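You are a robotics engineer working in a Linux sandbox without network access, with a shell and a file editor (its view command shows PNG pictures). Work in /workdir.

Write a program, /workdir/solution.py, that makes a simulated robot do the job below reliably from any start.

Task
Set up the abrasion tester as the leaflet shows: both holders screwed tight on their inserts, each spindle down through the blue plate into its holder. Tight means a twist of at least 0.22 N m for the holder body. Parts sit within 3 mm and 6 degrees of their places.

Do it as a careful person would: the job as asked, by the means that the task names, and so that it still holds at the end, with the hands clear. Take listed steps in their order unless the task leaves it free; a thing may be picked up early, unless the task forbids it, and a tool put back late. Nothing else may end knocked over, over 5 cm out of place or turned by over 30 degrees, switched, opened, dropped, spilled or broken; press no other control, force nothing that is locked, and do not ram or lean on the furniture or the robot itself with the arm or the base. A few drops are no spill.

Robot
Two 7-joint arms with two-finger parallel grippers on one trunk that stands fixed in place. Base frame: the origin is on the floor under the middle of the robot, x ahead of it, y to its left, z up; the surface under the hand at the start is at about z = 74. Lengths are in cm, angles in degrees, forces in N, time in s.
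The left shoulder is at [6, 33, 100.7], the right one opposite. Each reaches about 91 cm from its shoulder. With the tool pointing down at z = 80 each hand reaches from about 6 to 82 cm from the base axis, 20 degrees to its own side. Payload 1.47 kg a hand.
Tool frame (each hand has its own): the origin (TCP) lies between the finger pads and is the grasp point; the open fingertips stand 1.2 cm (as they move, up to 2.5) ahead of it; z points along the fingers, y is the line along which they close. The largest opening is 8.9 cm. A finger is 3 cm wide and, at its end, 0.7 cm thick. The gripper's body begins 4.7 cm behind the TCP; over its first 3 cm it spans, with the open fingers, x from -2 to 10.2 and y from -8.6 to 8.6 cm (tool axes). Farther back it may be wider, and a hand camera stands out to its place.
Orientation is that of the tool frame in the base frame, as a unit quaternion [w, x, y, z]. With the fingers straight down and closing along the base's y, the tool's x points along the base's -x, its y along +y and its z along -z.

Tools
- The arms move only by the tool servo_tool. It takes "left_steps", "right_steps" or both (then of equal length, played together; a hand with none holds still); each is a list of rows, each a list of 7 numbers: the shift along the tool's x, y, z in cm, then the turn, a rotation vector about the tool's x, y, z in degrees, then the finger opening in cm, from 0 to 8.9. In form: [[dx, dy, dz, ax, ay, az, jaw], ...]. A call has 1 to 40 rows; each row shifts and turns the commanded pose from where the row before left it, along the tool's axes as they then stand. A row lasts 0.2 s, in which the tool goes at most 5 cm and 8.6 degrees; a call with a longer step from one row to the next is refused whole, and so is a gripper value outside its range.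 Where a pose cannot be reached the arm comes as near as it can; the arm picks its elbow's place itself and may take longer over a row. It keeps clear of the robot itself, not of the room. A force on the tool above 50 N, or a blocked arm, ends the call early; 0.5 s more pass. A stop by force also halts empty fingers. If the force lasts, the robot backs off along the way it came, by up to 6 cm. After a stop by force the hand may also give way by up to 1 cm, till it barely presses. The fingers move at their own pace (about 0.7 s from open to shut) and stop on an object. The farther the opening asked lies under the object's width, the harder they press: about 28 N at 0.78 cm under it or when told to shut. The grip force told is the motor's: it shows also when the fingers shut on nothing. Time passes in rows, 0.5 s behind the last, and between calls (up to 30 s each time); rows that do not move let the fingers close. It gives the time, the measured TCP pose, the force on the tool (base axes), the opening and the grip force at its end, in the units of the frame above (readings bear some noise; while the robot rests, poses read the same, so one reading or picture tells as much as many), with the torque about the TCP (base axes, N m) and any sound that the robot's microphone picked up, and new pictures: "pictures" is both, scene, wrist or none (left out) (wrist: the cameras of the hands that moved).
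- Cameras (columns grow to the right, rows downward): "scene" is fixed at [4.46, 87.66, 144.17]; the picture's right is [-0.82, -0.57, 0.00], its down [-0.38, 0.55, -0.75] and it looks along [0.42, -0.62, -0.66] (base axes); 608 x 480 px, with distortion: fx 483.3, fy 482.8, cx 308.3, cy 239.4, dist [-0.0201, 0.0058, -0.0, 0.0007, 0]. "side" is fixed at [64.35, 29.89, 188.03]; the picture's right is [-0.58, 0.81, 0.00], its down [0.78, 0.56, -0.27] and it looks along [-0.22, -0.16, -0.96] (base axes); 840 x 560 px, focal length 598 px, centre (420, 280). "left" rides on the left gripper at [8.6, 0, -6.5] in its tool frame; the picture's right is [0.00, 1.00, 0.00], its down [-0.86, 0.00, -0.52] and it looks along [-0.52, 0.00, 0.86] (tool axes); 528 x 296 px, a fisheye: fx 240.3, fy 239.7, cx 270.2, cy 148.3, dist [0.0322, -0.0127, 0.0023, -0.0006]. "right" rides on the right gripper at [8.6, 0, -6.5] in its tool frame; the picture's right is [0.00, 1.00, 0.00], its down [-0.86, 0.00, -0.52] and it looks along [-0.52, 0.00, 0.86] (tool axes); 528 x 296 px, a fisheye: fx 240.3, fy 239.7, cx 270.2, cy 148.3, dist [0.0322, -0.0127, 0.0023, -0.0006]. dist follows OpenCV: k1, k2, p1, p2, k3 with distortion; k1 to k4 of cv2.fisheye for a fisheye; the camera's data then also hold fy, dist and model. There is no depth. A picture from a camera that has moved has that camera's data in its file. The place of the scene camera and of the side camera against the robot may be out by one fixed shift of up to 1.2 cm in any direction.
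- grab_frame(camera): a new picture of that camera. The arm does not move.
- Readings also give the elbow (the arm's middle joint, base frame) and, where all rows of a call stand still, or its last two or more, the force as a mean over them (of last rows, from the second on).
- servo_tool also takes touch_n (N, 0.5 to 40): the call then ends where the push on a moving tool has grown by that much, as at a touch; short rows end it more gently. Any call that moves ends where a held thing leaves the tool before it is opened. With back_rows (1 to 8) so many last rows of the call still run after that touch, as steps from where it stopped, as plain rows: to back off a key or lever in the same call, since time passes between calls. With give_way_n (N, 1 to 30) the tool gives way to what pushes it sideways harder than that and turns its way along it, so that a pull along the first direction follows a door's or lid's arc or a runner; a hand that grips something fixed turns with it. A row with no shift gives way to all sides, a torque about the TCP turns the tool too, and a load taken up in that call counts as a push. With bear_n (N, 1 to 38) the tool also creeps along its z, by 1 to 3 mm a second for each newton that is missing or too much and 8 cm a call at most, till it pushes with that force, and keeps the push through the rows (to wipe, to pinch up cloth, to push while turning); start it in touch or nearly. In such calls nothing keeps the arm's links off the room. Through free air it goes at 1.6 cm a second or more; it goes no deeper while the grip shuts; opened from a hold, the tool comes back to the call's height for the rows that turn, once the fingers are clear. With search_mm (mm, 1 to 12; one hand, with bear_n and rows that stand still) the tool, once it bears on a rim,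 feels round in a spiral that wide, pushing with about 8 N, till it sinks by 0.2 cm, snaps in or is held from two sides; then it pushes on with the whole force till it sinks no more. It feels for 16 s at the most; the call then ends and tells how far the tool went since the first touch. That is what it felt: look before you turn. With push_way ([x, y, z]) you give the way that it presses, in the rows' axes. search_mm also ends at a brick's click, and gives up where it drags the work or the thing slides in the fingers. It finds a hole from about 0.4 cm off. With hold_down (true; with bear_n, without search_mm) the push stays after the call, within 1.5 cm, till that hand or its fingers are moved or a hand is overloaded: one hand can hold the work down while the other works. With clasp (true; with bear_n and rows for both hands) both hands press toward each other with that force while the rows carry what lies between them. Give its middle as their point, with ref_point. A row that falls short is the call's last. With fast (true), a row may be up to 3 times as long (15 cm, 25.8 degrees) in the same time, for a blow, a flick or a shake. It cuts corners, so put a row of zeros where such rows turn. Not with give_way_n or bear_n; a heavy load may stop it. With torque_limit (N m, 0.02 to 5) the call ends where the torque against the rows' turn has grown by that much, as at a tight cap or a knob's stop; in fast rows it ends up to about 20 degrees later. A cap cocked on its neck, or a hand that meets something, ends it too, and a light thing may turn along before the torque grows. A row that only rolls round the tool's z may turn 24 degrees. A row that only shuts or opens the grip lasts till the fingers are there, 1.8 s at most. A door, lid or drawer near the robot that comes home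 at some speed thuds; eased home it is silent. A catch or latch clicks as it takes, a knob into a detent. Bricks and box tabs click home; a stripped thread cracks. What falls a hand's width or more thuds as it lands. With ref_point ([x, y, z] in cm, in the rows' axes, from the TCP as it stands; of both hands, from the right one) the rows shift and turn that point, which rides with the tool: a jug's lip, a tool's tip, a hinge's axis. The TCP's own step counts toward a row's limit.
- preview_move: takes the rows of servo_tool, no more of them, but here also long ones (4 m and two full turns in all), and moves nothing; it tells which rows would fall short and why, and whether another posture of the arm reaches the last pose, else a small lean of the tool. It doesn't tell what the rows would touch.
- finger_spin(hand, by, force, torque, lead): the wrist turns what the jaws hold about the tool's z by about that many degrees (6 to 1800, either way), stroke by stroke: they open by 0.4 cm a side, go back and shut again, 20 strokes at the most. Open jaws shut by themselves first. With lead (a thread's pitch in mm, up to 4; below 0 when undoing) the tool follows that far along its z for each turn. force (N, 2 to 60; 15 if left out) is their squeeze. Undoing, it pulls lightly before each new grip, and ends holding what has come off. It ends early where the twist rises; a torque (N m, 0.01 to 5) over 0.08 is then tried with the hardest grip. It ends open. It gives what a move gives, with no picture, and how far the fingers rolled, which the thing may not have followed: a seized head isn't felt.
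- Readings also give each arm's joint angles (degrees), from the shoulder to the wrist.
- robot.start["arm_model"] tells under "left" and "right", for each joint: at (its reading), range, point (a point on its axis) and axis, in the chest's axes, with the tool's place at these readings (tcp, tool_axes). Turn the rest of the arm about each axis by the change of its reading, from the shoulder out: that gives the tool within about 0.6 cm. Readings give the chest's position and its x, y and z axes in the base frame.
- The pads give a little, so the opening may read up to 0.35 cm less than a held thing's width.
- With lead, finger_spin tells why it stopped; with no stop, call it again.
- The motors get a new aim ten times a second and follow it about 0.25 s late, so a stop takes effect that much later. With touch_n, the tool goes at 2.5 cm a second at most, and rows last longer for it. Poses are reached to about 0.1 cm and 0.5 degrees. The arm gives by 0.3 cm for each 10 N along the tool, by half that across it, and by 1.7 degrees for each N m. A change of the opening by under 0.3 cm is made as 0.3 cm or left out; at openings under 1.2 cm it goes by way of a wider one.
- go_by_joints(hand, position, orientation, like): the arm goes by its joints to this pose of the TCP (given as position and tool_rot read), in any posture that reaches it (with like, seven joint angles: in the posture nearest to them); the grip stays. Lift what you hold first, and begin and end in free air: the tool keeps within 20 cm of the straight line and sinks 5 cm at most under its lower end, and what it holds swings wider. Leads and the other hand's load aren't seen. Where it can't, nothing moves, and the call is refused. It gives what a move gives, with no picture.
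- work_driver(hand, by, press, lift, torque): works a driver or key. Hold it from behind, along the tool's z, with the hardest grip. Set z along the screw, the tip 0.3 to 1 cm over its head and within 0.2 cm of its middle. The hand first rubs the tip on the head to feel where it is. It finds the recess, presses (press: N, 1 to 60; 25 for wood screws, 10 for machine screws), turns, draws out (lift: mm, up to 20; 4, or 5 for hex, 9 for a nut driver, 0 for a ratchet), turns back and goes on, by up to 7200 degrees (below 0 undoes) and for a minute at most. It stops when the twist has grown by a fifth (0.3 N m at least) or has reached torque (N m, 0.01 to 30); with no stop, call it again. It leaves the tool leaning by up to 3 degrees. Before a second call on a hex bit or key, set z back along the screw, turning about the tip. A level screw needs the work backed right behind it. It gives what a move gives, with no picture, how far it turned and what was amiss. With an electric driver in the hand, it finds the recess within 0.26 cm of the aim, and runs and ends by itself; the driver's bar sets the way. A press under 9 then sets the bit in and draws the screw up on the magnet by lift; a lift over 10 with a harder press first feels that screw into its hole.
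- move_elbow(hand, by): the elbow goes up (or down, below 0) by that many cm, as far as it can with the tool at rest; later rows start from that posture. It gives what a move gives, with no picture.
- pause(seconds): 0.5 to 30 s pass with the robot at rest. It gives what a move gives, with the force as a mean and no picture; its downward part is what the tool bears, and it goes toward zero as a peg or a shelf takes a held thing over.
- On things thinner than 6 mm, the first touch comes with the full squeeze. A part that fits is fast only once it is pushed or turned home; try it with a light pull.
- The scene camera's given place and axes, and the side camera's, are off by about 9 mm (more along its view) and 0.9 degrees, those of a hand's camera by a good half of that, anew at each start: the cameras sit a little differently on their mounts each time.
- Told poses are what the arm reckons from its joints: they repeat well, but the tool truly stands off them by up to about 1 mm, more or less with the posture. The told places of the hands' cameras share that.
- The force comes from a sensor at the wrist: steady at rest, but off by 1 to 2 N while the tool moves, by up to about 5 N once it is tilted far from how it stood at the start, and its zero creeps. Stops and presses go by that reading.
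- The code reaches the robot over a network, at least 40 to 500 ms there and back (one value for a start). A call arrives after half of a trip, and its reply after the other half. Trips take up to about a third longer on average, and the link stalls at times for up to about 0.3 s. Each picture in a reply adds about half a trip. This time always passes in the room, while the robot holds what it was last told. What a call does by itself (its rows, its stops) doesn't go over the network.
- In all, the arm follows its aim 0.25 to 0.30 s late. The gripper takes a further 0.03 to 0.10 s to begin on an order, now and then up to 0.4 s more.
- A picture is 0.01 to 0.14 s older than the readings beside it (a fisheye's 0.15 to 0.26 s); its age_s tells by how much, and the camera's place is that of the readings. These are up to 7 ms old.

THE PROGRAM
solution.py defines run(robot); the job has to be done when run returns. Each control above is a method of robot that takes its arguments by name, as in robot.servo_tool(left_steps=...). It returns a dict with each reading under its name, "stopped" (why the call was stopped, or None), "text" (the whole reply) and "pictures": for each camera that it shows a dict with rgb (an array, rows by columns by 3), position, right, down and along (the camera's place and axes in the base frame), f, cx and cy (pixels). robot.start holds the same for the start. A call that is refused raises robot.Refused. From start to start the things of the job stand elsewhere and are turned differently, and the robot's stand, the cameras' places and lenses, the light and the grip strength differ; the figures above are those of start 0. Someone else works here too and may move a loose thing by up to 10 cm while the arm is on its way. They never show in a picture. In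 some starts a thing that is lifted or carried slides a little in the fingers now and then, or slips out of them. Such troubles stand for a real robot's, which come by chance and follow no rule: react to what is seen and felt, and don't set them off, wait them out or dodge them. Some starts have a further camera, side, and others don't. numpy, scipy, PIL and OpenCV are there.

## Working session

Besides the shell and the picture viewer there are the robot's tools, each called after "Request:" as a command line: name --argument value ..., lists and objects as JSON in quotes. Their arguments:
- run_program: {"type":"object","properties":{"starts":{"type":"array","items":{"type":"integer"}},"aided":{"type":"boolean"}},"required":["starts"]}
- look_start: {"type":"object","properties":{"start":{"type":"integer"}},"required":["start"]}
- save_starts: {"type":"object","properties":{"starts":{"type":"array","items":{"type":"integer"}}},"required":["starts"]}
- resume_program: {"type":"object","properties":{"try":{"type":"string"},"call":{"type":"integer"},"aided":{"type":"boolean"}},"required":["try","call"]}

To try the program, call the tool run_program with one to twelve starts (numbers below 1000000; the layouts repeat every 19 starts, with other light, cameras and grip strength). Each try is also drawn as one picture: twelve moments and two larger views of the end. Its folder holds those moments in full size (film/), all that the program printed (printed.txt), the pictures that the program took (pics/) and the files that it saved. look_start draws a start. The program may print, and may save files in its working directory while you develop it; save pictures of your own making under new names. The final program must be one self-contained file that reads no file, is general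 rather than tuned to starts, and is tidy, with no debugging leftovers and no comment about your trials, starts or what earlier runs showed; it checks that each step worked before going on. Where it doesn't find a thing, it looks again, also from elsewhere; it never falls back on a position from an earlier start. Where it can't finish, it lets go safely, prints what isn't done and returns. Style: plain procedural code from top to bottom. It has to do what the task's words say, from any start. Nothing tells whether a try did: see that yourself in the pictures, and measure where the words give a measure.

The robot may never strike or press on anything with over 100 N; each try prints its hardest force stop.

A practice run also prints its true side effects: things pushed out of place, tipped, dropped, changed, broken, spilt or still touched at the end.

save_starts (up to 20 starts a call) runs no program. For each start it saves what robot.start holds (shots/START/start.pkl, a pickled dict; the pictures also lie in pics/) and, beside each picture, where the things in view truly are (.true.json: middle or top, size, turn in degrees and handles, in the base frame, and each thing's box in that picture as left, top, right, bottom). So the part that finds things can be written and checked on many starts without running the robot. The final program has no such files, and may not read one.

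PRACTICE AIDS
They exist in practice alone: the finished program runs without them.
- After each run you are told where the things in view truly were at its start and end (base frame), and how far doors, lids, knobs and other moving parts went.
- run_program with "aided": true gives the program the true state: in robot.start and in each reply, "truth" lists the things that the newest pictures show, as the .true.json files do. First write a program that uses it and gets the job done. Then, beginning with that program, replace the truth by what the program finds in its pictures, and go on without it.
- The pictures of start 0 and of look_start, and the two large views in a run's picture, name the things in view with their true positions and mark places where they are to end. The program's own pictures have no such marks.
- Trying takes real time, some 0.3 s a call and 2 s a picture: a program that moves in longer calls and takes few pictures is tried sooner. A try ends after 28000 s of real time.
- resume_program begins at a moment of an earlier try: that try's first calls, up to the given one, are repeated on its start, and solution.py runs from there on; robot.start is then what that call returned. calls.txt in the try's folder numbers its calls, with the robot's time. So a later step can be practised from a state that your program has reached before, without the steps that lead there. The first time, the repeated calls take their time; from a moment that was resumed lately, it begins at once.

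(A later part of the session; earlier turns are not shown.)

Request:
run_program --starts '[38,39,44,50,51,45,48,56,53,41,42,43]' --aided true

```text
start 38: the program ran to its end; ended at 1247 s after 632 calls; force stops 0; side effects: none; picture: runs/030_start38/film.png
truly, at the start (base frame, cm): abrasion tester base middle [54.7, 18.5, 79.4], turned -176.0 degrees; guide plate middle [64.1, 45.0, 75.6], turned -96.0 degrees; steel ball middle [58.1, 1.4, 74.9], turned 122.0 degrees; steel ball middle [46.3, -20.2, 74.9], turned -3.0 degrees; steel ball middle [46.8, -24.1, 74.9], turned -76.0 degrees; clamp ring middle [43.1, 41.0, 74.7], turned 9.0 degrees; specimen cup middle [49.3, 0.4, 74.7], turned 82.0 degrees; pressing insert middle [40.1, 3.1, 74.9], turned -174.0 degrees; spindle middle [68.4, -17.7, 79.4], turned -89.0 degrees; loading weight middle [58.7, -7.5, 75.3], turned 131.0 degrees; clamp ring middle [46.0, 59.9, 74.7], turned -123.0 degrees; specimen cup middle [49.6, -7.8, 74.7], turned 16.0 degrees; pressing insert middle [65.5, 3.7, 74.9], turned -72.0 degrees; spindle middle [68.5, -22.3, 79.4], turned -89.0 degrees; loading weight middle [38.0, -5.9, 75.3], turned 62.0 degrees; holder body middle [39.2, -24.9, 75.6], turned 97.0 degrees
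truly, at the end (base frame, cm): abrasion tester base middle [54.7, 18.5, 79.4], turned -176.0 degrees; guide plate middle [54.7, 17.7, 85.2], turned -175.0 degrees; steel ball middle [54.5, 22.4, 82.6], turned 142.0 degrees; steel ball middle [66.2, 13.7, 82.6], turned 27.0 degrees; steel ball middle [44.1, 11.9, 82.6], turned -155.0 degrees; clamp ring middle [46.8, 19.9, 78.1], turned -21.0 degrees; specimen cup middle [62.3, 21.2, 79.5], turned 98.0 degrees; pressing insert middle [46.8, 20.0, 80.0], turned -76.0 degrees; spindle middle [62.3, 21.2, 86.5], turned -57.0 degrees; loading weight middle [62.3, 21.2, 89.2], turned 160.0 degrees; clamp ring middle [62.3, 21.2, 78.1], turned -173.0 degrees; specimen cup middle [46.8, 20.0, 79.5], turned 162.0 degrees; pressing insert middle [62.2, 21.2, 80.0], turned 3.0 degrees; spindle middle [46.7, 20.0, 86.5], turned -80.0 degrees; loading weight middle [46.8, 20.0, 89.2], turned 92.0 degrees; holder body middle [62.3, 21.2, 81.2], turned 179.0 degrees

start 39: the program ran to its end; ended at 509 s after 222 calls; force stops 0; side effects: none; picture: runs/030_start39/film.png
truly, at the start (base frame, cm): abrasion tester base middle [60.0, 26.9, 79.4], turned -179.0 degrees; guide plate middle [73.5, 58.9, 75.6], turned -21.0 degrees; steel ball middle [70.6, 7.0, 74.9], turned -56.0 degrees; steel ball middle [78.2, 10.3, 74.9], turned 122.0 degrees; steel ball middle [66.1, 3.4, 74.9], turned -36.0 degrees; clamp ring middle [49.7, 45.3, 74.7], turned -82.0 degrees; specimen cup middle [81.0, -16.9, 74.7], turned -177.0 degrees; pressing insert middle [55.3, 12.1, 74.9], turned -176.0 degrees; spindle middle [73.5, -13.2, 79.4], turned -90.0 degrees; loading weight middle [47.8, 10.7, 75.3],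 turned -120.0 degrees; clamp ring middle [45.9, 68.8, 74.7], turned -44.0 degrees; specimen cup middle [51.8, -17.5, 74.7], turned 154.0 degrees; pressing insert middle [71.4, -24.7, 74.9], turned -46.0 degrees; spindle middle [73.5, -17.8, 79.4], turned -90.0 degrees; loading weight middle [65.0, -14.0, 75.3], turned 173.0 degrees; holder body middle [45.7, -6.3, 75.6], turned 3.0 degrees
truly, at the end (base frame, cm): abrasion tester base middle [60.0, 26.9, 79.4], turned -179.0 degrees; guide plate middle [73.5, 58.9, 75.6], turned -21.0 degrees; steel ball middle [70.6, 7.0, 74.9], turned -56.0 degrees; steel ball middle [78.2, 10.3, 74.9], turned 122.0 degrees; steel ball middle [66.1, 3.4, 74.9], turned -36.0 degrees; clamp ring middle [52.2, 28.7, 78.1], turned -101.0 degrees; specimen cup middle [81.0, -16.9, 74.7], turned -177.0 degrees; pressing insert middle [55.3, 12.1, 74.9], turned -176.0 degrees; spindle middle [73.5, -13.2, 79.4], turned -90.0 degrees; loading weight middle [47.8, 10.7, 75.3], turned -120.0 degrees; clamp ring middle [67.8, 29.0, 78.1], turned -95.0 degrees; specimen cup middle [67.8, 29.0, 79.5], turned 144.0 degrees; pressing insert middle [71.4, -24.7, 74.9], turned -46.0 degrees; spindle middle [73.5, -17.8, 79.4], turned -90.0 degrees; loading weight middle [65.0, -14.0, 75.3], turned 173.0 degrees; holder body middle [45.7, -6.3, 75.6], turned 3.0 degrees
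Stopped because a cup could not be set in its place. Not done: the steps for cup, insert, body, ball, plate, spindle, weight.

start 44: the program ran to its end; ended at 1294 s after 705 calls; force stops 0; side effects: none; picture: runs/030_start44/film.png
truly, at the start (base frame, cm): abrasion tester base middle [45.1, 23.0, 79.4], turned -85.0 degrees; guide plate middle [69.2, 59.8, 75.6], turned 41.0 degrees; steel ball middle [28.4, 3.8, 74.9], turned -42.0 degrees; steel ball middle [54.4, -5.1, 75.5], turned -108.0 degrees; steel ball middle [30.2, -28.5, 74.9], turned -25.0 degrees; clamp ring middle [36.3, 50.9, 74.7], turned 170.0 degrees; specimen cup middle [32.2, -2.3, 74.7], turned 117.0 degrees; pressing insert middle [45.4, -9.0, 74.9], turned 151.0 degrees; spindle middle [55.7, -10.5, 79.4], turned -94.0 degrees; loading weight middle [28.1, 12.1, 75.3], turned -129.0 degrees; clamp ring middle [31.6, 69.3, 74.7], turned -10.0 degrees; specimen cup middle [41.8, 1.1, 74.7], turned 1.0 degrees; pressing insert middle [26.0, -17.5, 74.9], turned 143.0 degrees; spindle middle [55.4, -15.1, 79.4], turned -94.0 degrees; loading weight middle [35.4, -13.0, 75.3], turned -90.0 degrees; holder body middle [44.6, -23.0, 75.6], turned 80.0 degrees
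truly, at the end (base frame, cm): abrasion tester base middle [45.1, 23.0, 79.4], turned -85.0 degrees; guide plate middle [46.0, 23.0, 85.2], turned -86.0 degrees; steel ball middle [41.2, 22.7, 82.6], turned -12.0 degrees; steel ball middle [51.6, 12.2, 82.6], turned -137.0 degrees; steel ball middle [49.9, 34.7, 82.6], turned 45.0 degrees; clamp ring middle [42.5, 30.6, 78.1], turned 141.0 degrees; specimen cup middle [43.7, 15.0, 79.5], turned 177.0 degrees; pressing insert middle [43.6, 15.0, 80.0], turned -148.0 degrees; spindle middle [52.6, 3.8, 76.2], turned 19.0 degrees; loading weight middle [28.1, 12.1, 75.3], turned -129.0 degrees; clamp ring middle [43.7, 15.0, 78.1], turned -91.0 degrees; specimen cup middle [42.6, 30.6, 79.5], turned 156.0 degrees; pressing insert middle [42.6, 30.6, 80.0], turned -90.0 degrees; spindle middle [43.6, 15.0, 86.5], turned -102.0 degrees; loading weight middle [35.4, -13.0, 75.3], turned -90.0 degrees; holder body middle [42.6, 30.6, 81.2], turned -170.0 degrees
Stopped because a spindle could not be set in its place. Not done: the steps for spindle, weight.

start 50: the program ran to its end; ended at 506 s after 257 calls; force stops 0; side effects: none; picture: runs/030_start50/film.png
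truly, at the start (base frame, cm): abrasion tester base middle [58.0, 27.0, 79.4], turned -90.0 degrees; guide plate middle [76.6, 57.3, 75.6], turned 0.0 degrees; steel ball middle [77.8, 13.5, 74.9], turned -126.0 degrees; steel ball middle [46.6, -5.5, 74.9], turned 162.0 degrees; steel ball middle [81.7, -11.1, 74.9], turned -37.0 degrees; clamp ring middle [54.0, 55.5, 74.7], turned -84.0 degrees; specimen cup middle [46.0, 4.9, 74.7], turned 83.0 degrees; pressing insert middle [51.7, -2.6, 74.9], turned -13.0 degrees; spindle middle [74.7, -6.5, 79.4], turned -92.0 degrees; loading weight middle [63.3, 2.8, 75.3], turned -25.0 degrees; clamp ring middle [55.6, 75.6, 74.7], turned 126.0 degrees; specimen cup middle [73.0, 25.3, 74.7], turned 44.0 degrees; pressing insert middle [43.8, 11.9, 74.9], turned -158.0 degrees; spindle middle [74.6, -11.1, 79.4], turned -92.0 degrees; loading weight middle [66.0, -7.5, 75.3], turned -100.0 degrees; holder body middle [64.9, -21.3, 75.6], turned -13.0 degrees
truly, at the end (base frame, cm): abrasion tester base middle [58.0, 27.0, 79.4], turned -90.0 degrees; guide plate middle [76.6, 57.3, 75.6], turned 0.0 degrees; steel ball middle [77.8, 13.5, 74.9], turned -126.0 degrees; steel ball middle [46.6, -5.5, 74.9], turned 162.0 degrees; steel ball middle [81.7, -11.1, 74.9], turned -37.0 degrees; clamp ring middle [56.0, 19.2, 78.1], turned -124.0 degrees; specimen cup middle [56.1, 19.1, 79.5], turned 122.0 degrees; pressing insert middle [56.1, 19.0, 80.0], turned 9.0 degrees; spindle middle [74.7, -6.5, 79.4], turned -92.0 degrees; loading weight middle [63.3, 2.8, 75.3], turned -25.0 degrees; clamp ring middle [56.0, 34.9, 78.1], turned 76.0 degrees; specimen cup middle [56.0, 34.8, 79.5], turned 85.0 degrees; pressing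 insert middle [43.8, 11.9, 74.9], turned -158.0 degrees; spindle middle [74.6, -11.1, 79.4], turned -92.0 degrees; loading weight middle [66.0, -7.5, 75.3], turned -100.0 degrees; holder body middle [64.9, -21.3, 75.6], turned -13.0 degrees
Stopped because a insert is nowhere to be seen. Not done: the steps for insert, body, ball, plate, spindle, weight.

start 51: the program ran to its end; ended at 1414 s after 734 calls; force stops 0; side effects: none; picture: runs/030_start51/film.png
truly, at the start (base frame, cm): abrasion tester base middle [45.2, 28.2, 79.4], turned -10.0 degrees; guide plate middle [62.9, 60.3, 75.6], turned 5.0 degrees; steel ball middle [74.9, -4.6, 74.9], turned -139.0 degrees; steel ball middle [66.3, 0.3, 74.9], turned 32.0 degrees; steel ball middle [27.2, -6.6, 74.9], turned 101.0 degrees; clamp ring middle [34.2, 55.2, 74.7], turned 82.0 degrees; specimen cup middle [33.4, 8.1, 74.7], turned -146.0 degrees; pressing insert middle [36.6, -0.7, 74.9], turned -107.0 degrees; spindle middle [58.5, -8.2, 79.4], turned -90.0 degrees; loading weight middle [49.7, 7.7, 75.3], turned 38.0 degrees; clamp ring middle [39.6, 74.3, 74.7], turned 13.0 degrees; specimen cup middle [36.5, -7.6, 74.7], turned 171.0 degrees; pressing insert middle [43.0, -1.0, 74.9], turned -169.0 degrees; spindle middle [58.5, -12.8, 79.4], turned -90.0 degrees; loading weight middle [46.9, -21.8, 75.3], turned 75.0 degrees; holder body middle [35.5, -19.4, 75.6], turned 169.0 degrees
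truly, at the end (base frame, cm): abrasion tester base middle [45.2, 28.2, 79.4], turned -10.0 degrees; guide plate middle [45.4, 29.1, 85.2], turned -9.0 degrees; steel ball middle [44.6, 24.3, 82.6], turned -99.0 degrees; steel ball middle [35.1, 35.7, 82.6], turned -24.0 degrees; steel ball middle [57.1, 32.1, 82.6], turned 162.0 degrees; clamp ring middle [52.6, 24.9, 78.1], turned 23.0 degrees; specimen cup middle [52.7, 25.0, 79.5], turned -24.0 degrees; pressing insert middle [37.1, 27.5, 80.0], turned -15.0 degrees; spindle middle [52.7, 25.0, 86.5], turned -60.0 degrees; loading weight middle [37.2, 27.5, 89.2], turned 57.0 degrees; clamp ring middle [37.1, 27.5, 78.1], turned -7.0 degrees; specimen cup middle [37.1, 27.6, 79.5], turned -157.0 degrees; pressing insert middle [52.6, 25.0, 80.0], turned -97.0 degrees; spindle middle [37.2, 27.5, 86.5], turned 31.0 degrees; loading weight middle [52.6, 25.0, 89.2], turned 115.0 degrees; holder body middle [52.7, 25.0, 81.2], turned -103.0 degrees

start 45: the program ran to its end; ended at 1217 s after 655 calls; force stops 1, the hardest at 50 N; side effects: none; picture: runs/030_start45/film.png
truly, at the start (base frame, cm): abrasion tester base middle [49.1, 12.0, 79.4], turned 175.0 degrees; guide plate middle [67.1, 49.2, 75.6], turned 160.0 degrees; steel ball middle [39.1, -6.2, 74.9], turned -117.0 degrees; steel ball middle [38.6, -11.4, 74.9], turned 83.0 degrees; steel ball middle [34.5, -18.7, 74.9], turned 108.0 degrees; clamp ring middle [43.5, 35.5, 74.7], turned -4.0 degrees; specimen cup middle [48.6, -19.7, 74.7], turned 39.0 degrees; pressing insert middle [49.2, -38.5, 74.9], turned -98.0 degrees; spindle middle [63.9, -16.9, 79.4], turned -98.0 degrees; loading weight middle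 [81.9, -18.6, 75.3], turned 139.0 degrees; clamp ring middle [38.9, 56.6, 74.7], turned -91.0 degrees; specimen cup middle [54.1, -5.3, 74.7], turned 137.0 degrees; pressing insert middle [35.6, -35.1, 74.9], turned 173.0 degrees; spindle middle [63.3, -21.5, 79.4], turned -98.0 degrees; loading weight middle [49.7, -28.5, 75.3], turned -117.0 degrees; holder body middle [36.4, -25.3, 75.6], turned 77.0 degrees
truly, at the end (base frame, cm): abrasion tester base middle [49.1, 12.0, 79.4], turned 175.0 degrees; guide plate middle [49.1, 11.1, 85.2], turned 175.0 degrees; steel ball middle [49.6, 15.9, 82.6], turned -82.0 degrees; steel ball middle [37.5, 7.3, 82.6], turned 103.0 degrees; steel ball middle [59.9, 5.3, 82.6], turned 127.0 degrees; clamp ring middle [57.1, 13.3, 78.1], turned -33.0 degrees; specimen cup middle [41.5, 14.7, 79.5], turned 120.0 degrees; pressing insert middle [57.1, 13.3, 80.0], turned 15.0 degrees; spindle middle [41.6, 14.6, 86.5], turned -108.0 degrees; loading weight middle [57.2, 13.3, 89.2], turned 149.0 degrees; clamp ring middle [41.6, 14.8, 78.1], turned -150.0 degrees; specimen cup middle [57.1, 13.3, 79.5], turned -169.0 degrees; pressing insert middle [41.4, 14.6, 80.0], turned -87.0 degrees; spindle middle [57.1, 13.4, 86.5], turned -68.0 degrees; loading weight middle [41.7, 14.6, 89.2], turned -78.0 degrees; holder body middle [57.1, 13.3, 81.2], turned 173.0 degrees

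start 48: the program ran to its end; ended at 986 s after 454 calls; force stops 0; side effects: none; picture: runs/030_start48/film.png
truly, at the start (base frame, cm): abrasion tester base middle [53.0, 17.0, 79.4], turned -90.0 degrees; guide plate middle [72.5, 58.5, 75.6], turned -157.0 degrees; steel ball middle [70.0, -4.3, 75.5], turned -98.0 degrees; steel ball middle [78.0, -23.8, 74.9], turned -131.0 degrees; steel ball middle [57.3, -25.4, 74.9], turned -166.0 degrees; clamp ring middle [44.4, 44.8, 74.7], turned -148.0 degrees; specimen cup middle [68.4, 21.1, 74.7], turned -43.0 degrees; pressing insert middle [38.5, 3.0, 74.9], turned 9.0 degrees; spindle middle [68.4, -14.0, 79.4], turned -89.0 degrees; loading weight middle [37.7, 15.5, 75.3], turned -71.0 degrees; clamp ring middle [46.2, 63.8, 74.7], turned -4.0 degrees; specimen cup middle [65.5, -31.6, 74.7], turned 170.0 degrees; pressing insert middle [57.9, -8.6, 74.9], turned 130.0 degrees; spindle middle [68.4, -18.6, 79.4], turned -89.0 degrees; loading weight middle [55.5, -31.0, 75.3], turned -179.0 degrees; holder body middle [47.4, -29.5, 75.6], turned -46.0 degrees
truly, at the end (base frame, cm): abrasion tester base middle [53.0, 17.0, 79.4], turned -90.0 degrees; guide plate middle [72.5, 58.5, 75.6], turned -157.0 degrees; steel ball middle [70.0, -4.3, 75.5], turned -98.0 degrees; steel ball middle [78.0, -23.8, 74.9], turned -131.0 degrees; steel ball middle [57.3, -25.4, 74.9], turned -166.0 degrees; clamp ring middle [51.0, 9.2, 78.1], turned 172.0 degrees; specimen cup middle [50.9, 24.8, 79.5], turned -3.0 degrees; pressing insert middle [50.9, 24.8, 80.0], turned 21.0 degrees; spindle middle [68.4, -14.0, 79.4], turned -89.0 degrees; loading weight middle [37.7, 15.5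, 75.3], turned -71.0 degrees; clamp ring middle [51.0, 24.8, 78.1], turned -43.0 degrees; specimen cup middle [51.1, 9.1, 79.5], turned -166.0 degrees; pressing insert middle [51.0, 9.1, 80.0], turned -166.0 degrees; spindle middle [68.4, -18.6, 79.4], turned -89.0 degrees; loading weight middle [55.5, -31.0, 75.3], turned -179.0 degrees; holder body middle [51.1, 9.1, 81.2], turned 39.0 degrees
Stopped because a body is nowhere to be seen. Not done: the steps for body, ball, plate, spindle, weight.

start 56: the program ran to its end; ended at 1225 s after 640 calls; force stops 0; side effects: none; picture: runs/030_start56/film.png
truly, at the start (base frame, cm): abrasion tester base middle [46.3, 27.9, 79.4], turned 87.0 degrees; guide plate middle [63.8, 66.0, 75.6], turned -6.0 degrees; steel ball middle [72.6, -2.3, 74.9], turned 170.0 degrees; steel ball middle [60.9, 25.7, 74.9], turned 112.0 degrees; steel ball middle [43.1, -5.2, 74.9], turned 152.0 degrees; clamp ring middle [35.0, 56.1, 74.7], turned 36.0 degrees; specimen cup middle [37.3, 6.6, 74.7], turned 26.0 degrees; pressing insert middle [30.7, 22.2, 74.9], turned -25.0 degrees; spindle middle [56.0, -11.7, 79.4], turned -92.0 degrees; loading weight middle [35.8, -4.7, 75.3], turned 73.0 degrees; clamp ring middle [38.2, 75.0, 74.7], turned -124.0 degrees; specimen cup middle [47.1, 5.8, 74.7], turned 86.0 degrees; pressing insert middle [63.8, -17.9, 74.9], turned -135.0 degrees; spindle middle [55.9, -16.3, 79.4], turned -92.0 degrees; loading weight middle [47.8, -14.0, 75.3], turned -53.0 degrees; holder body middle [29.9, -19.0, 75.6], turned 8.0 degrees
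truly, at the end (base frame, cm): abrasion tester base middle [46.3, 27.9, 79.4], turned 87.0 degrees; guide plate middle [45.4, 27.9, 85.2], turned 87.0 degrees; steel ball middle [50.3, 27.8, 82.6], turned -159.0 degrees; steel ball middle [41.3, 39.4, 82.6], turned 32.0 degrees; steel ball middle [39.9, 17.1, 82.6], turned 174.0 degrees; clamp ring middle [48.8, 35.5, 78.1], turned -3.0 degrees; specimen cup middle [48.8, 35.6, 79.5], turned 112.0 degrees; pressing insert middle [48.8, 35.6, 80.0], turned 70.0 degrees; spindle middle [48.8, 35.5, 86.5], turned -51.0 degrees; loading weight middle [48.9, 35.4, 89.2], turned 123.0 degrees; clamp ring middle [47.8, 19.9, 78.1], turned 176.0 degrees; specimen cup middle [47.9, 19.9, 79.5], turned -123.0 degrees; pressing insert middle [47.8, 19.9, 80.0], turned -34.0 degrees; spindle middle [48.0, 19.9, 86.5], turned -71.0 degrees; loading weight middle [48.0, 19.9, 89.2], turned -43.0 degrees; holder body middle [48.8, 35.6, 81.2], turned 105.0 degrees

start 53: the program ran to its end; ended at 957 s after 499 calls; force stops 0; side effects: none; picture: runs/030_start53/film.png
truly, at the start (base frame, cm): abrasion tester base middle [40.5, 25.3, 79.4], turned 2.0 degrees; guide plate middle [60.5, 60.9, 75.6], turned -102.0 degrees; steel ball middle [44.3, 11.6, 74.9], turned -175.0 degrees; steel ball middle [59.6, 18.3, 74.9], turned 143.0 degrees; steel ball middle [32.5, 4.4, 74.9], turned 53.0 degrees; clamp ring middle [42.8, 44.0, 74.7], turned 78.0 degrees; specimen cup middle [24.8, 9.9, 74.7], turned 116.0 degrees; pressing insert middle [49.6, 9.4, 74.9], turned -124.0 degrees; spindle middle [56.1, -14.6, 79.4], turned -97.0 degrees; loading weight middle [38.3, 3.5, 75.3], turned 0.0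 degrees; clamp ring middle [42.8, 63.0, 74.7], turned 178.0 degrees; specimen cup middle [42.2, -3.9, 74.7], turned 110.0 degrees; pressing insert middle [33.3, -4.5, 74.9], turned 8.0 degrees; spindle middle [55.5, -19.1, 79.4], turned -97.0 degrees; loading weight middle [45.9, -14.5, 75.3], turned -113.0 degrees; holder body middle [37.0, -12.0, 75.6], turned -178.0 degrees
truly, at the end (base frame, cm): abrasion tester base middle [40.5, 25.3, 79.4], turned 2.0 degrees; guide plate middle [60.5, 60.9, 75.6], turned -102.0 degrees; steel ball middle [44.3, 11.6, 74.9], turned -175.0 degrees; steel ball middle [59.6, 18.3, 74.9], turned 143.0 degrees; steel ball middle [32.5, 4.4, 74.9], turned 53.0 degrees; clamp ring middle [32.8, 23.0, 78.1], turned 58.0 degrees; specimen cup middle [33.0, 23.1, 79.5], turned -98.0 degrees; pressing insert middle [32.9, 23.1, 80.0], turned -10.0 degrees; spindle middle [56.1, -14.6, 79.4], turned -97.0 degrees; loading weight middle [38.3, 3.5, 75.3], turned 0.0 degrees; clamp ring middle [48.3, 23.5, 78.1], turned 127.0 degrees; specimen cup middle [48.3, 23.5, 79.5], turned -78.0 degrees; pressing insert middle [48.3, 23.4, 80.0], turned 99.0 degrees; spindle middle [55.5, -19.1, 79.4], turned -97.0 degrees; loading weight middle [45.9, -14.5, 75.3], turned -113.0 degrees; holder body middle [33.0, 23.1, 81.2], turned -44.0 degrees
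Stopped because the push on the holder was stopped. Not done: the steps for body, ball, plate, spindle, weight.

start 41: the program ran to its end; ended at 1253 s after 672 calls; force stops 0; side effects: none; picture: runs/030_start41/film.png
truly, at the start (base frame, cm): abrasion tester base middle [56.0, 12.2, 79.4], turned -88.0 degrees; guide plate middle [71.8, 51.3, 75.6], turned 75.0 degrees; steel ball middle [59.1, -17.9, 74.9], turned 165.0 degrees; steel ball middle [45.3, -26.9, 74.9], turned 178.0 degrees; steel ball middle [74.8, 14.9, 74.9], turned 101.0 degrees; clamp ring middle [49.6, 36.4, 74.7], turned -92.0 degrees; specimen cup middle [50.0, -13.9, 74.7], turned 89.0 degrees; pressing insert middle [51.0, -27.3, 74.9], turned -65.0 degrees; spindle middle [72.2, -25.7, 79.4], turned -97.0 degrees; loading weight middle [75.9, -39.5, 75.3], turned -21.0 degrees; clamp ring middle [46.9, 59.3, 74.7], turned 75.0 degrees; specimen cup middle [59.6, -23.3, 74.7], turned -82.0 degrees; pressing insert middle [73.4, 6.8, 74.9], turned -136.0 degrees; spindle middle [71.6, -30.3, 79.4], turned -97.0 degrees; loading weight middle [67.1, -38.5, 75.3], turned 46.0 degrees; holder body middle [40.4, 4.4, 75.6], turned -80.0 degrees
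truly, at the end (base frame, cm): abrasion tester base middle [56.0, 12.2, 79.4], turned -88.0 degrees; guide plate middle [56.9, 12.2, 85.2], turned -89.0 degrees; steel ball middle [51.9, 12.0, 82.6], turned -176.0 degrees; steel ball middle [62.0, 1.2, 82.6], turned -122.0 degrees; steel ball middle [61.3, 23.5, 82.6], turned 91.0 degrees; clamp ring middle [53.7, 20.0, 78.1], turned -110.0 degrees; specimen cup middle [53.8, 19.8, 79.5], turned -128.0 degrees; pressing insert middle [54.2, 4.3, 80.0], turned 26.0 degrees; spindle middle [53.8, 19.9, 86.5], turned -58.0 degrees; loading weight middle [53.9, 19.9, 89.2], turned 38.0 degrees; clamp ring middle [54.3, 4.2, 78.1], turned 4.0 degrees; specimen cup middle [54.2, 4.4, 79.5], turned -88.0 degrees; pressing insert middle [53.9, 19.9, 80.0], turned -41.0 degrees; spindle middle [54.2, 4.4, 86.5], turned -88.0 degrees; loading weight middle [54.2, 4.4, 89.2], turned 77.0 degrees; holder body middle [53.8, 19.8, 81.2], turned -1.0 degrees

start 42: the program ran to its end; ended at 936 s after 442 calls; force stops 0; side effects: none; picture: runs/030_start42/film.png
truly, at the start (base frame, cm): abrasion tester base middle [53.0, 22.0, 79.4], turned -90.0 degrees; guide plate middle [64.7, 61.6, 75.6], turned -97.0 degrees; steel ball middle [54.3, -11.4, 74.9], turned 78.0 degrees; steel ball middle [64.9, -11.7, 74.9], turned 80.0 degrees; steel ball middle [48.1, -26.4, 74.9], turned -138.0 degrees; clamp ring middle [47.0, 50.4, 74.7], turned -100.0 degrees; specimen cup middle [42.3, 0.5, 74.7], turned 43.0 degrees; pressing insert middle [43.8, -15.5, 74.9], turned -64.0 degrees; spindle middle [76.2, -13.3, 79.4], turned -92.0 degrees; loading weight middle [51.0, -3.3, 75.3], turned 72.0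 degrees; clamp ring middle [43.6, 68.6, 74.7], turned 92.0 degrees; specimen cup middle [42.0, -26.9, 74.7], turned 9.0 degrees; pressing insert middle [38.6, 9.8, 74.9], turned -15.0 degrees; spindle middle [76.0, -17.9, 79.4], turned -92.0 degrees; loading weight middle [59.4, -0.3, 75.3], turned -34.0 degrees; holder body middle [67.9, -19.1, 75.6], turned 172.0 degrees
truly, at the end (base frame, cm): abrasion tester base middle [53.0, 22.0, 79.4], turned -90.0 degrees; guide plate middle [64.7, 61.6, 75.6], turned -97.0 degrees; steel ball middle [54.3, -11.4, 74.9], turned 78.0 degrees; steel ball middle [64.9, -11.7, 74.9], turned 80.0 degrees; steel ball middle [48.1, -26.4, 74.9], turned -138.0 degrees; clamp ring middle [51.0, 29.8, 78.1], turned -137.0 degrees; specimen cup middle [51.2, 29.7, 79.5], turned 143.0 degrees; pressing insert middle [51.0, 14.3, 80.0], turned 2.0 degrees; spindle middle [76.2, -13.3, 79.4], turned -92.0 degrees; loading weight middle [51.0, -3.3, 75.3], turned 72.0 degrees; clamp ring middle [51.0, 14.2, 78.1], turned 22.0 degrees; specimen cup middle [51.0, 14.3, 79.5], turned 4.0 degrees; pressing insert middle [51.3, 29.6, 80.0], turned 7.0 degrees; spindle middle [76.0, -17.9, 79.4], turned -92.0 degrees; loading weight middle [59.4, -0.3, 75.3], turned -34.0 degrees; holder body middle [51.2, 29.7, 81.5], turned -153.0 degrees
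Stopped because a body is nowhere to be seen. Not done: the steps for body, ball, plate, spindle, weight.

start 43: the program ran to its end; ended at 994 s after 465 calls; force stops 0; side effects: none; picture: runs/030_start43/film.png
truly, at the start (base frame, cm): abrasion tester base middle [54.2, 12.9, 79.4], turned -87.0 degrees; guide plate middle [71.2, 53.8, 75.6], turned 93.0 degrees; steel ball middle [69.9, -6.7, 74.9], turned 158.0 degrees; steel ball middle [70.2, 4.1, 74.9], turned -51.0 degrees; steel ball middle [38.8, -17.3, 74.9], turned -151.0 degrees; clamp ring middle [54.2, 40.2, 74.7], turned -89.0 degrees; specimen cup middle [44.2, -22.0, 74.7], turned -87.0 degrees; pressing insert middle [39.0, 19.7, 74.9], turned 12.0 degrees; spindle middle [61.0, -23.7, 79.4], turned -86.0 degrees; loading weight middle [51.3, -14.7, 75.3], turned -91.0 degrees; clamp ring middle [52.8, 57.4, 74.7], turned 34.0 degrees; specimen cup middle [39.1, -0.7, 74.7], turned -137.0 degrees; pressing insert middle [75.6, -17.2, 74.9], turned 143.0 degrees; spindle middle [61.4, -28.3, 79.4], turned -86.0 degrees; loading weight middle [87.5, -20.9, 75.3], turned -63.0 degrees; holder body middle [39.7, -32.3, 75.6], turned 151.0 degrees
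truly, at the end (base frame, cm): abrasion tester base middle [54.2, 12.9, 79.4], turned -87.0 degrees; guide plate middle [71.2, 53.8, 75.6], turned 93.0 degrees; steel ball middle [69.9, -6.7, 74.9], turned 158.0 degrees; steel ball middle [70.2, 4.1, 74.9], turned -51.0 degrees; steel ball middle [38.8, -17.3, 74.9], turned -151.0 degrees; clamp ring middle [51.9, 20.6, 78.1], turned -119.0 degrees; specimen cup middle [52.8, 5.0, 79.5], turned -89.0 degrees; pressing insert middle [51.8, 20.4, 80.0], turned 1.0 degrees; spindle middle [61.0, -23.7, 79.4], turned -86.0 degrees; loading weight middle [51.3, -14.7, 75.3], turned -91.0 degrees; clamp ring middle [52.6, 4.9, 78.1], turned -27.0 degrees; specimen cup middle [51.9, 20.4, 79.5], turned -77.0 degrees; pressing insert middle [52.8, 4.9, 80.0], turned -122.0 degrees; spindle middle [61.4, -28.3, 79.4], turned -86.0 degrees; loading weight middle [87.5, -20.9, 75.3], turned -63.0 degrees; holder body middle [44.9, -10.3, 75.6], turned 140.0 degrees
Stopped because a body could not be set in its place. Not done: the steps for body, ball, plate, spindle, weight.
```

```bash
cd /workdir; ls; wc -l motion.py vision.py survey.py work.py aided.py; cat build.sh; ls runs | tail -30
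```

```text
__pycache__
aided.py
ba.py
build.sh
cal.pkl
cal25.pkl
cam.py
dev.py
exp1.py
exp2.py
fake.py
fit0.py
kin.py
lib0.py
m1.py
m2.py
m3.py
m4.py
m5.py
mont.py
motion.py
old
pics
runs
shots
sol_aided_025.py
solution.py
st1.py
start0
survey.py
t1.py
t2.py
t3.py
t4.py
t5.py
t6.out
t6.py
t7.py
t8.py
t9.py
th0.pkl
th8.pkl
th8_left0.pkl
th8_left1.pkl
th8_right0.pkl
th8_right1.pkl
truth.py
u1.py
u2.py
u3.py
u4.py
u5.py
u6.py
u7.py
u8.py
v
vision.py
vw.py
work.py
x_left0.npy
x_right0.npy
  402 motion.py
  337 vision.py
  110 survey.py
  312 work.py
   76 aided.py
 1237 total
cd /workdir; cat motion.py vision.py survey.py work.py $1 > solution.py; python -m pyflakes solution.py 2>/dev/null | head; python -c "import solution"
024_start36
024_start37
025_start38
025_start39
025_start40
025_start41
025_start44
025_start45
025_start47
025_start48
025_start50
025_start51
025_start53
025_start56
026_start56
027_start45
028_start45
029_start48
030_start38
030_start39
030_start41
030_start42
030_start43
030_start44
030_start45
030_start48
030_start50
030_start51
030_start53
030_start56
```

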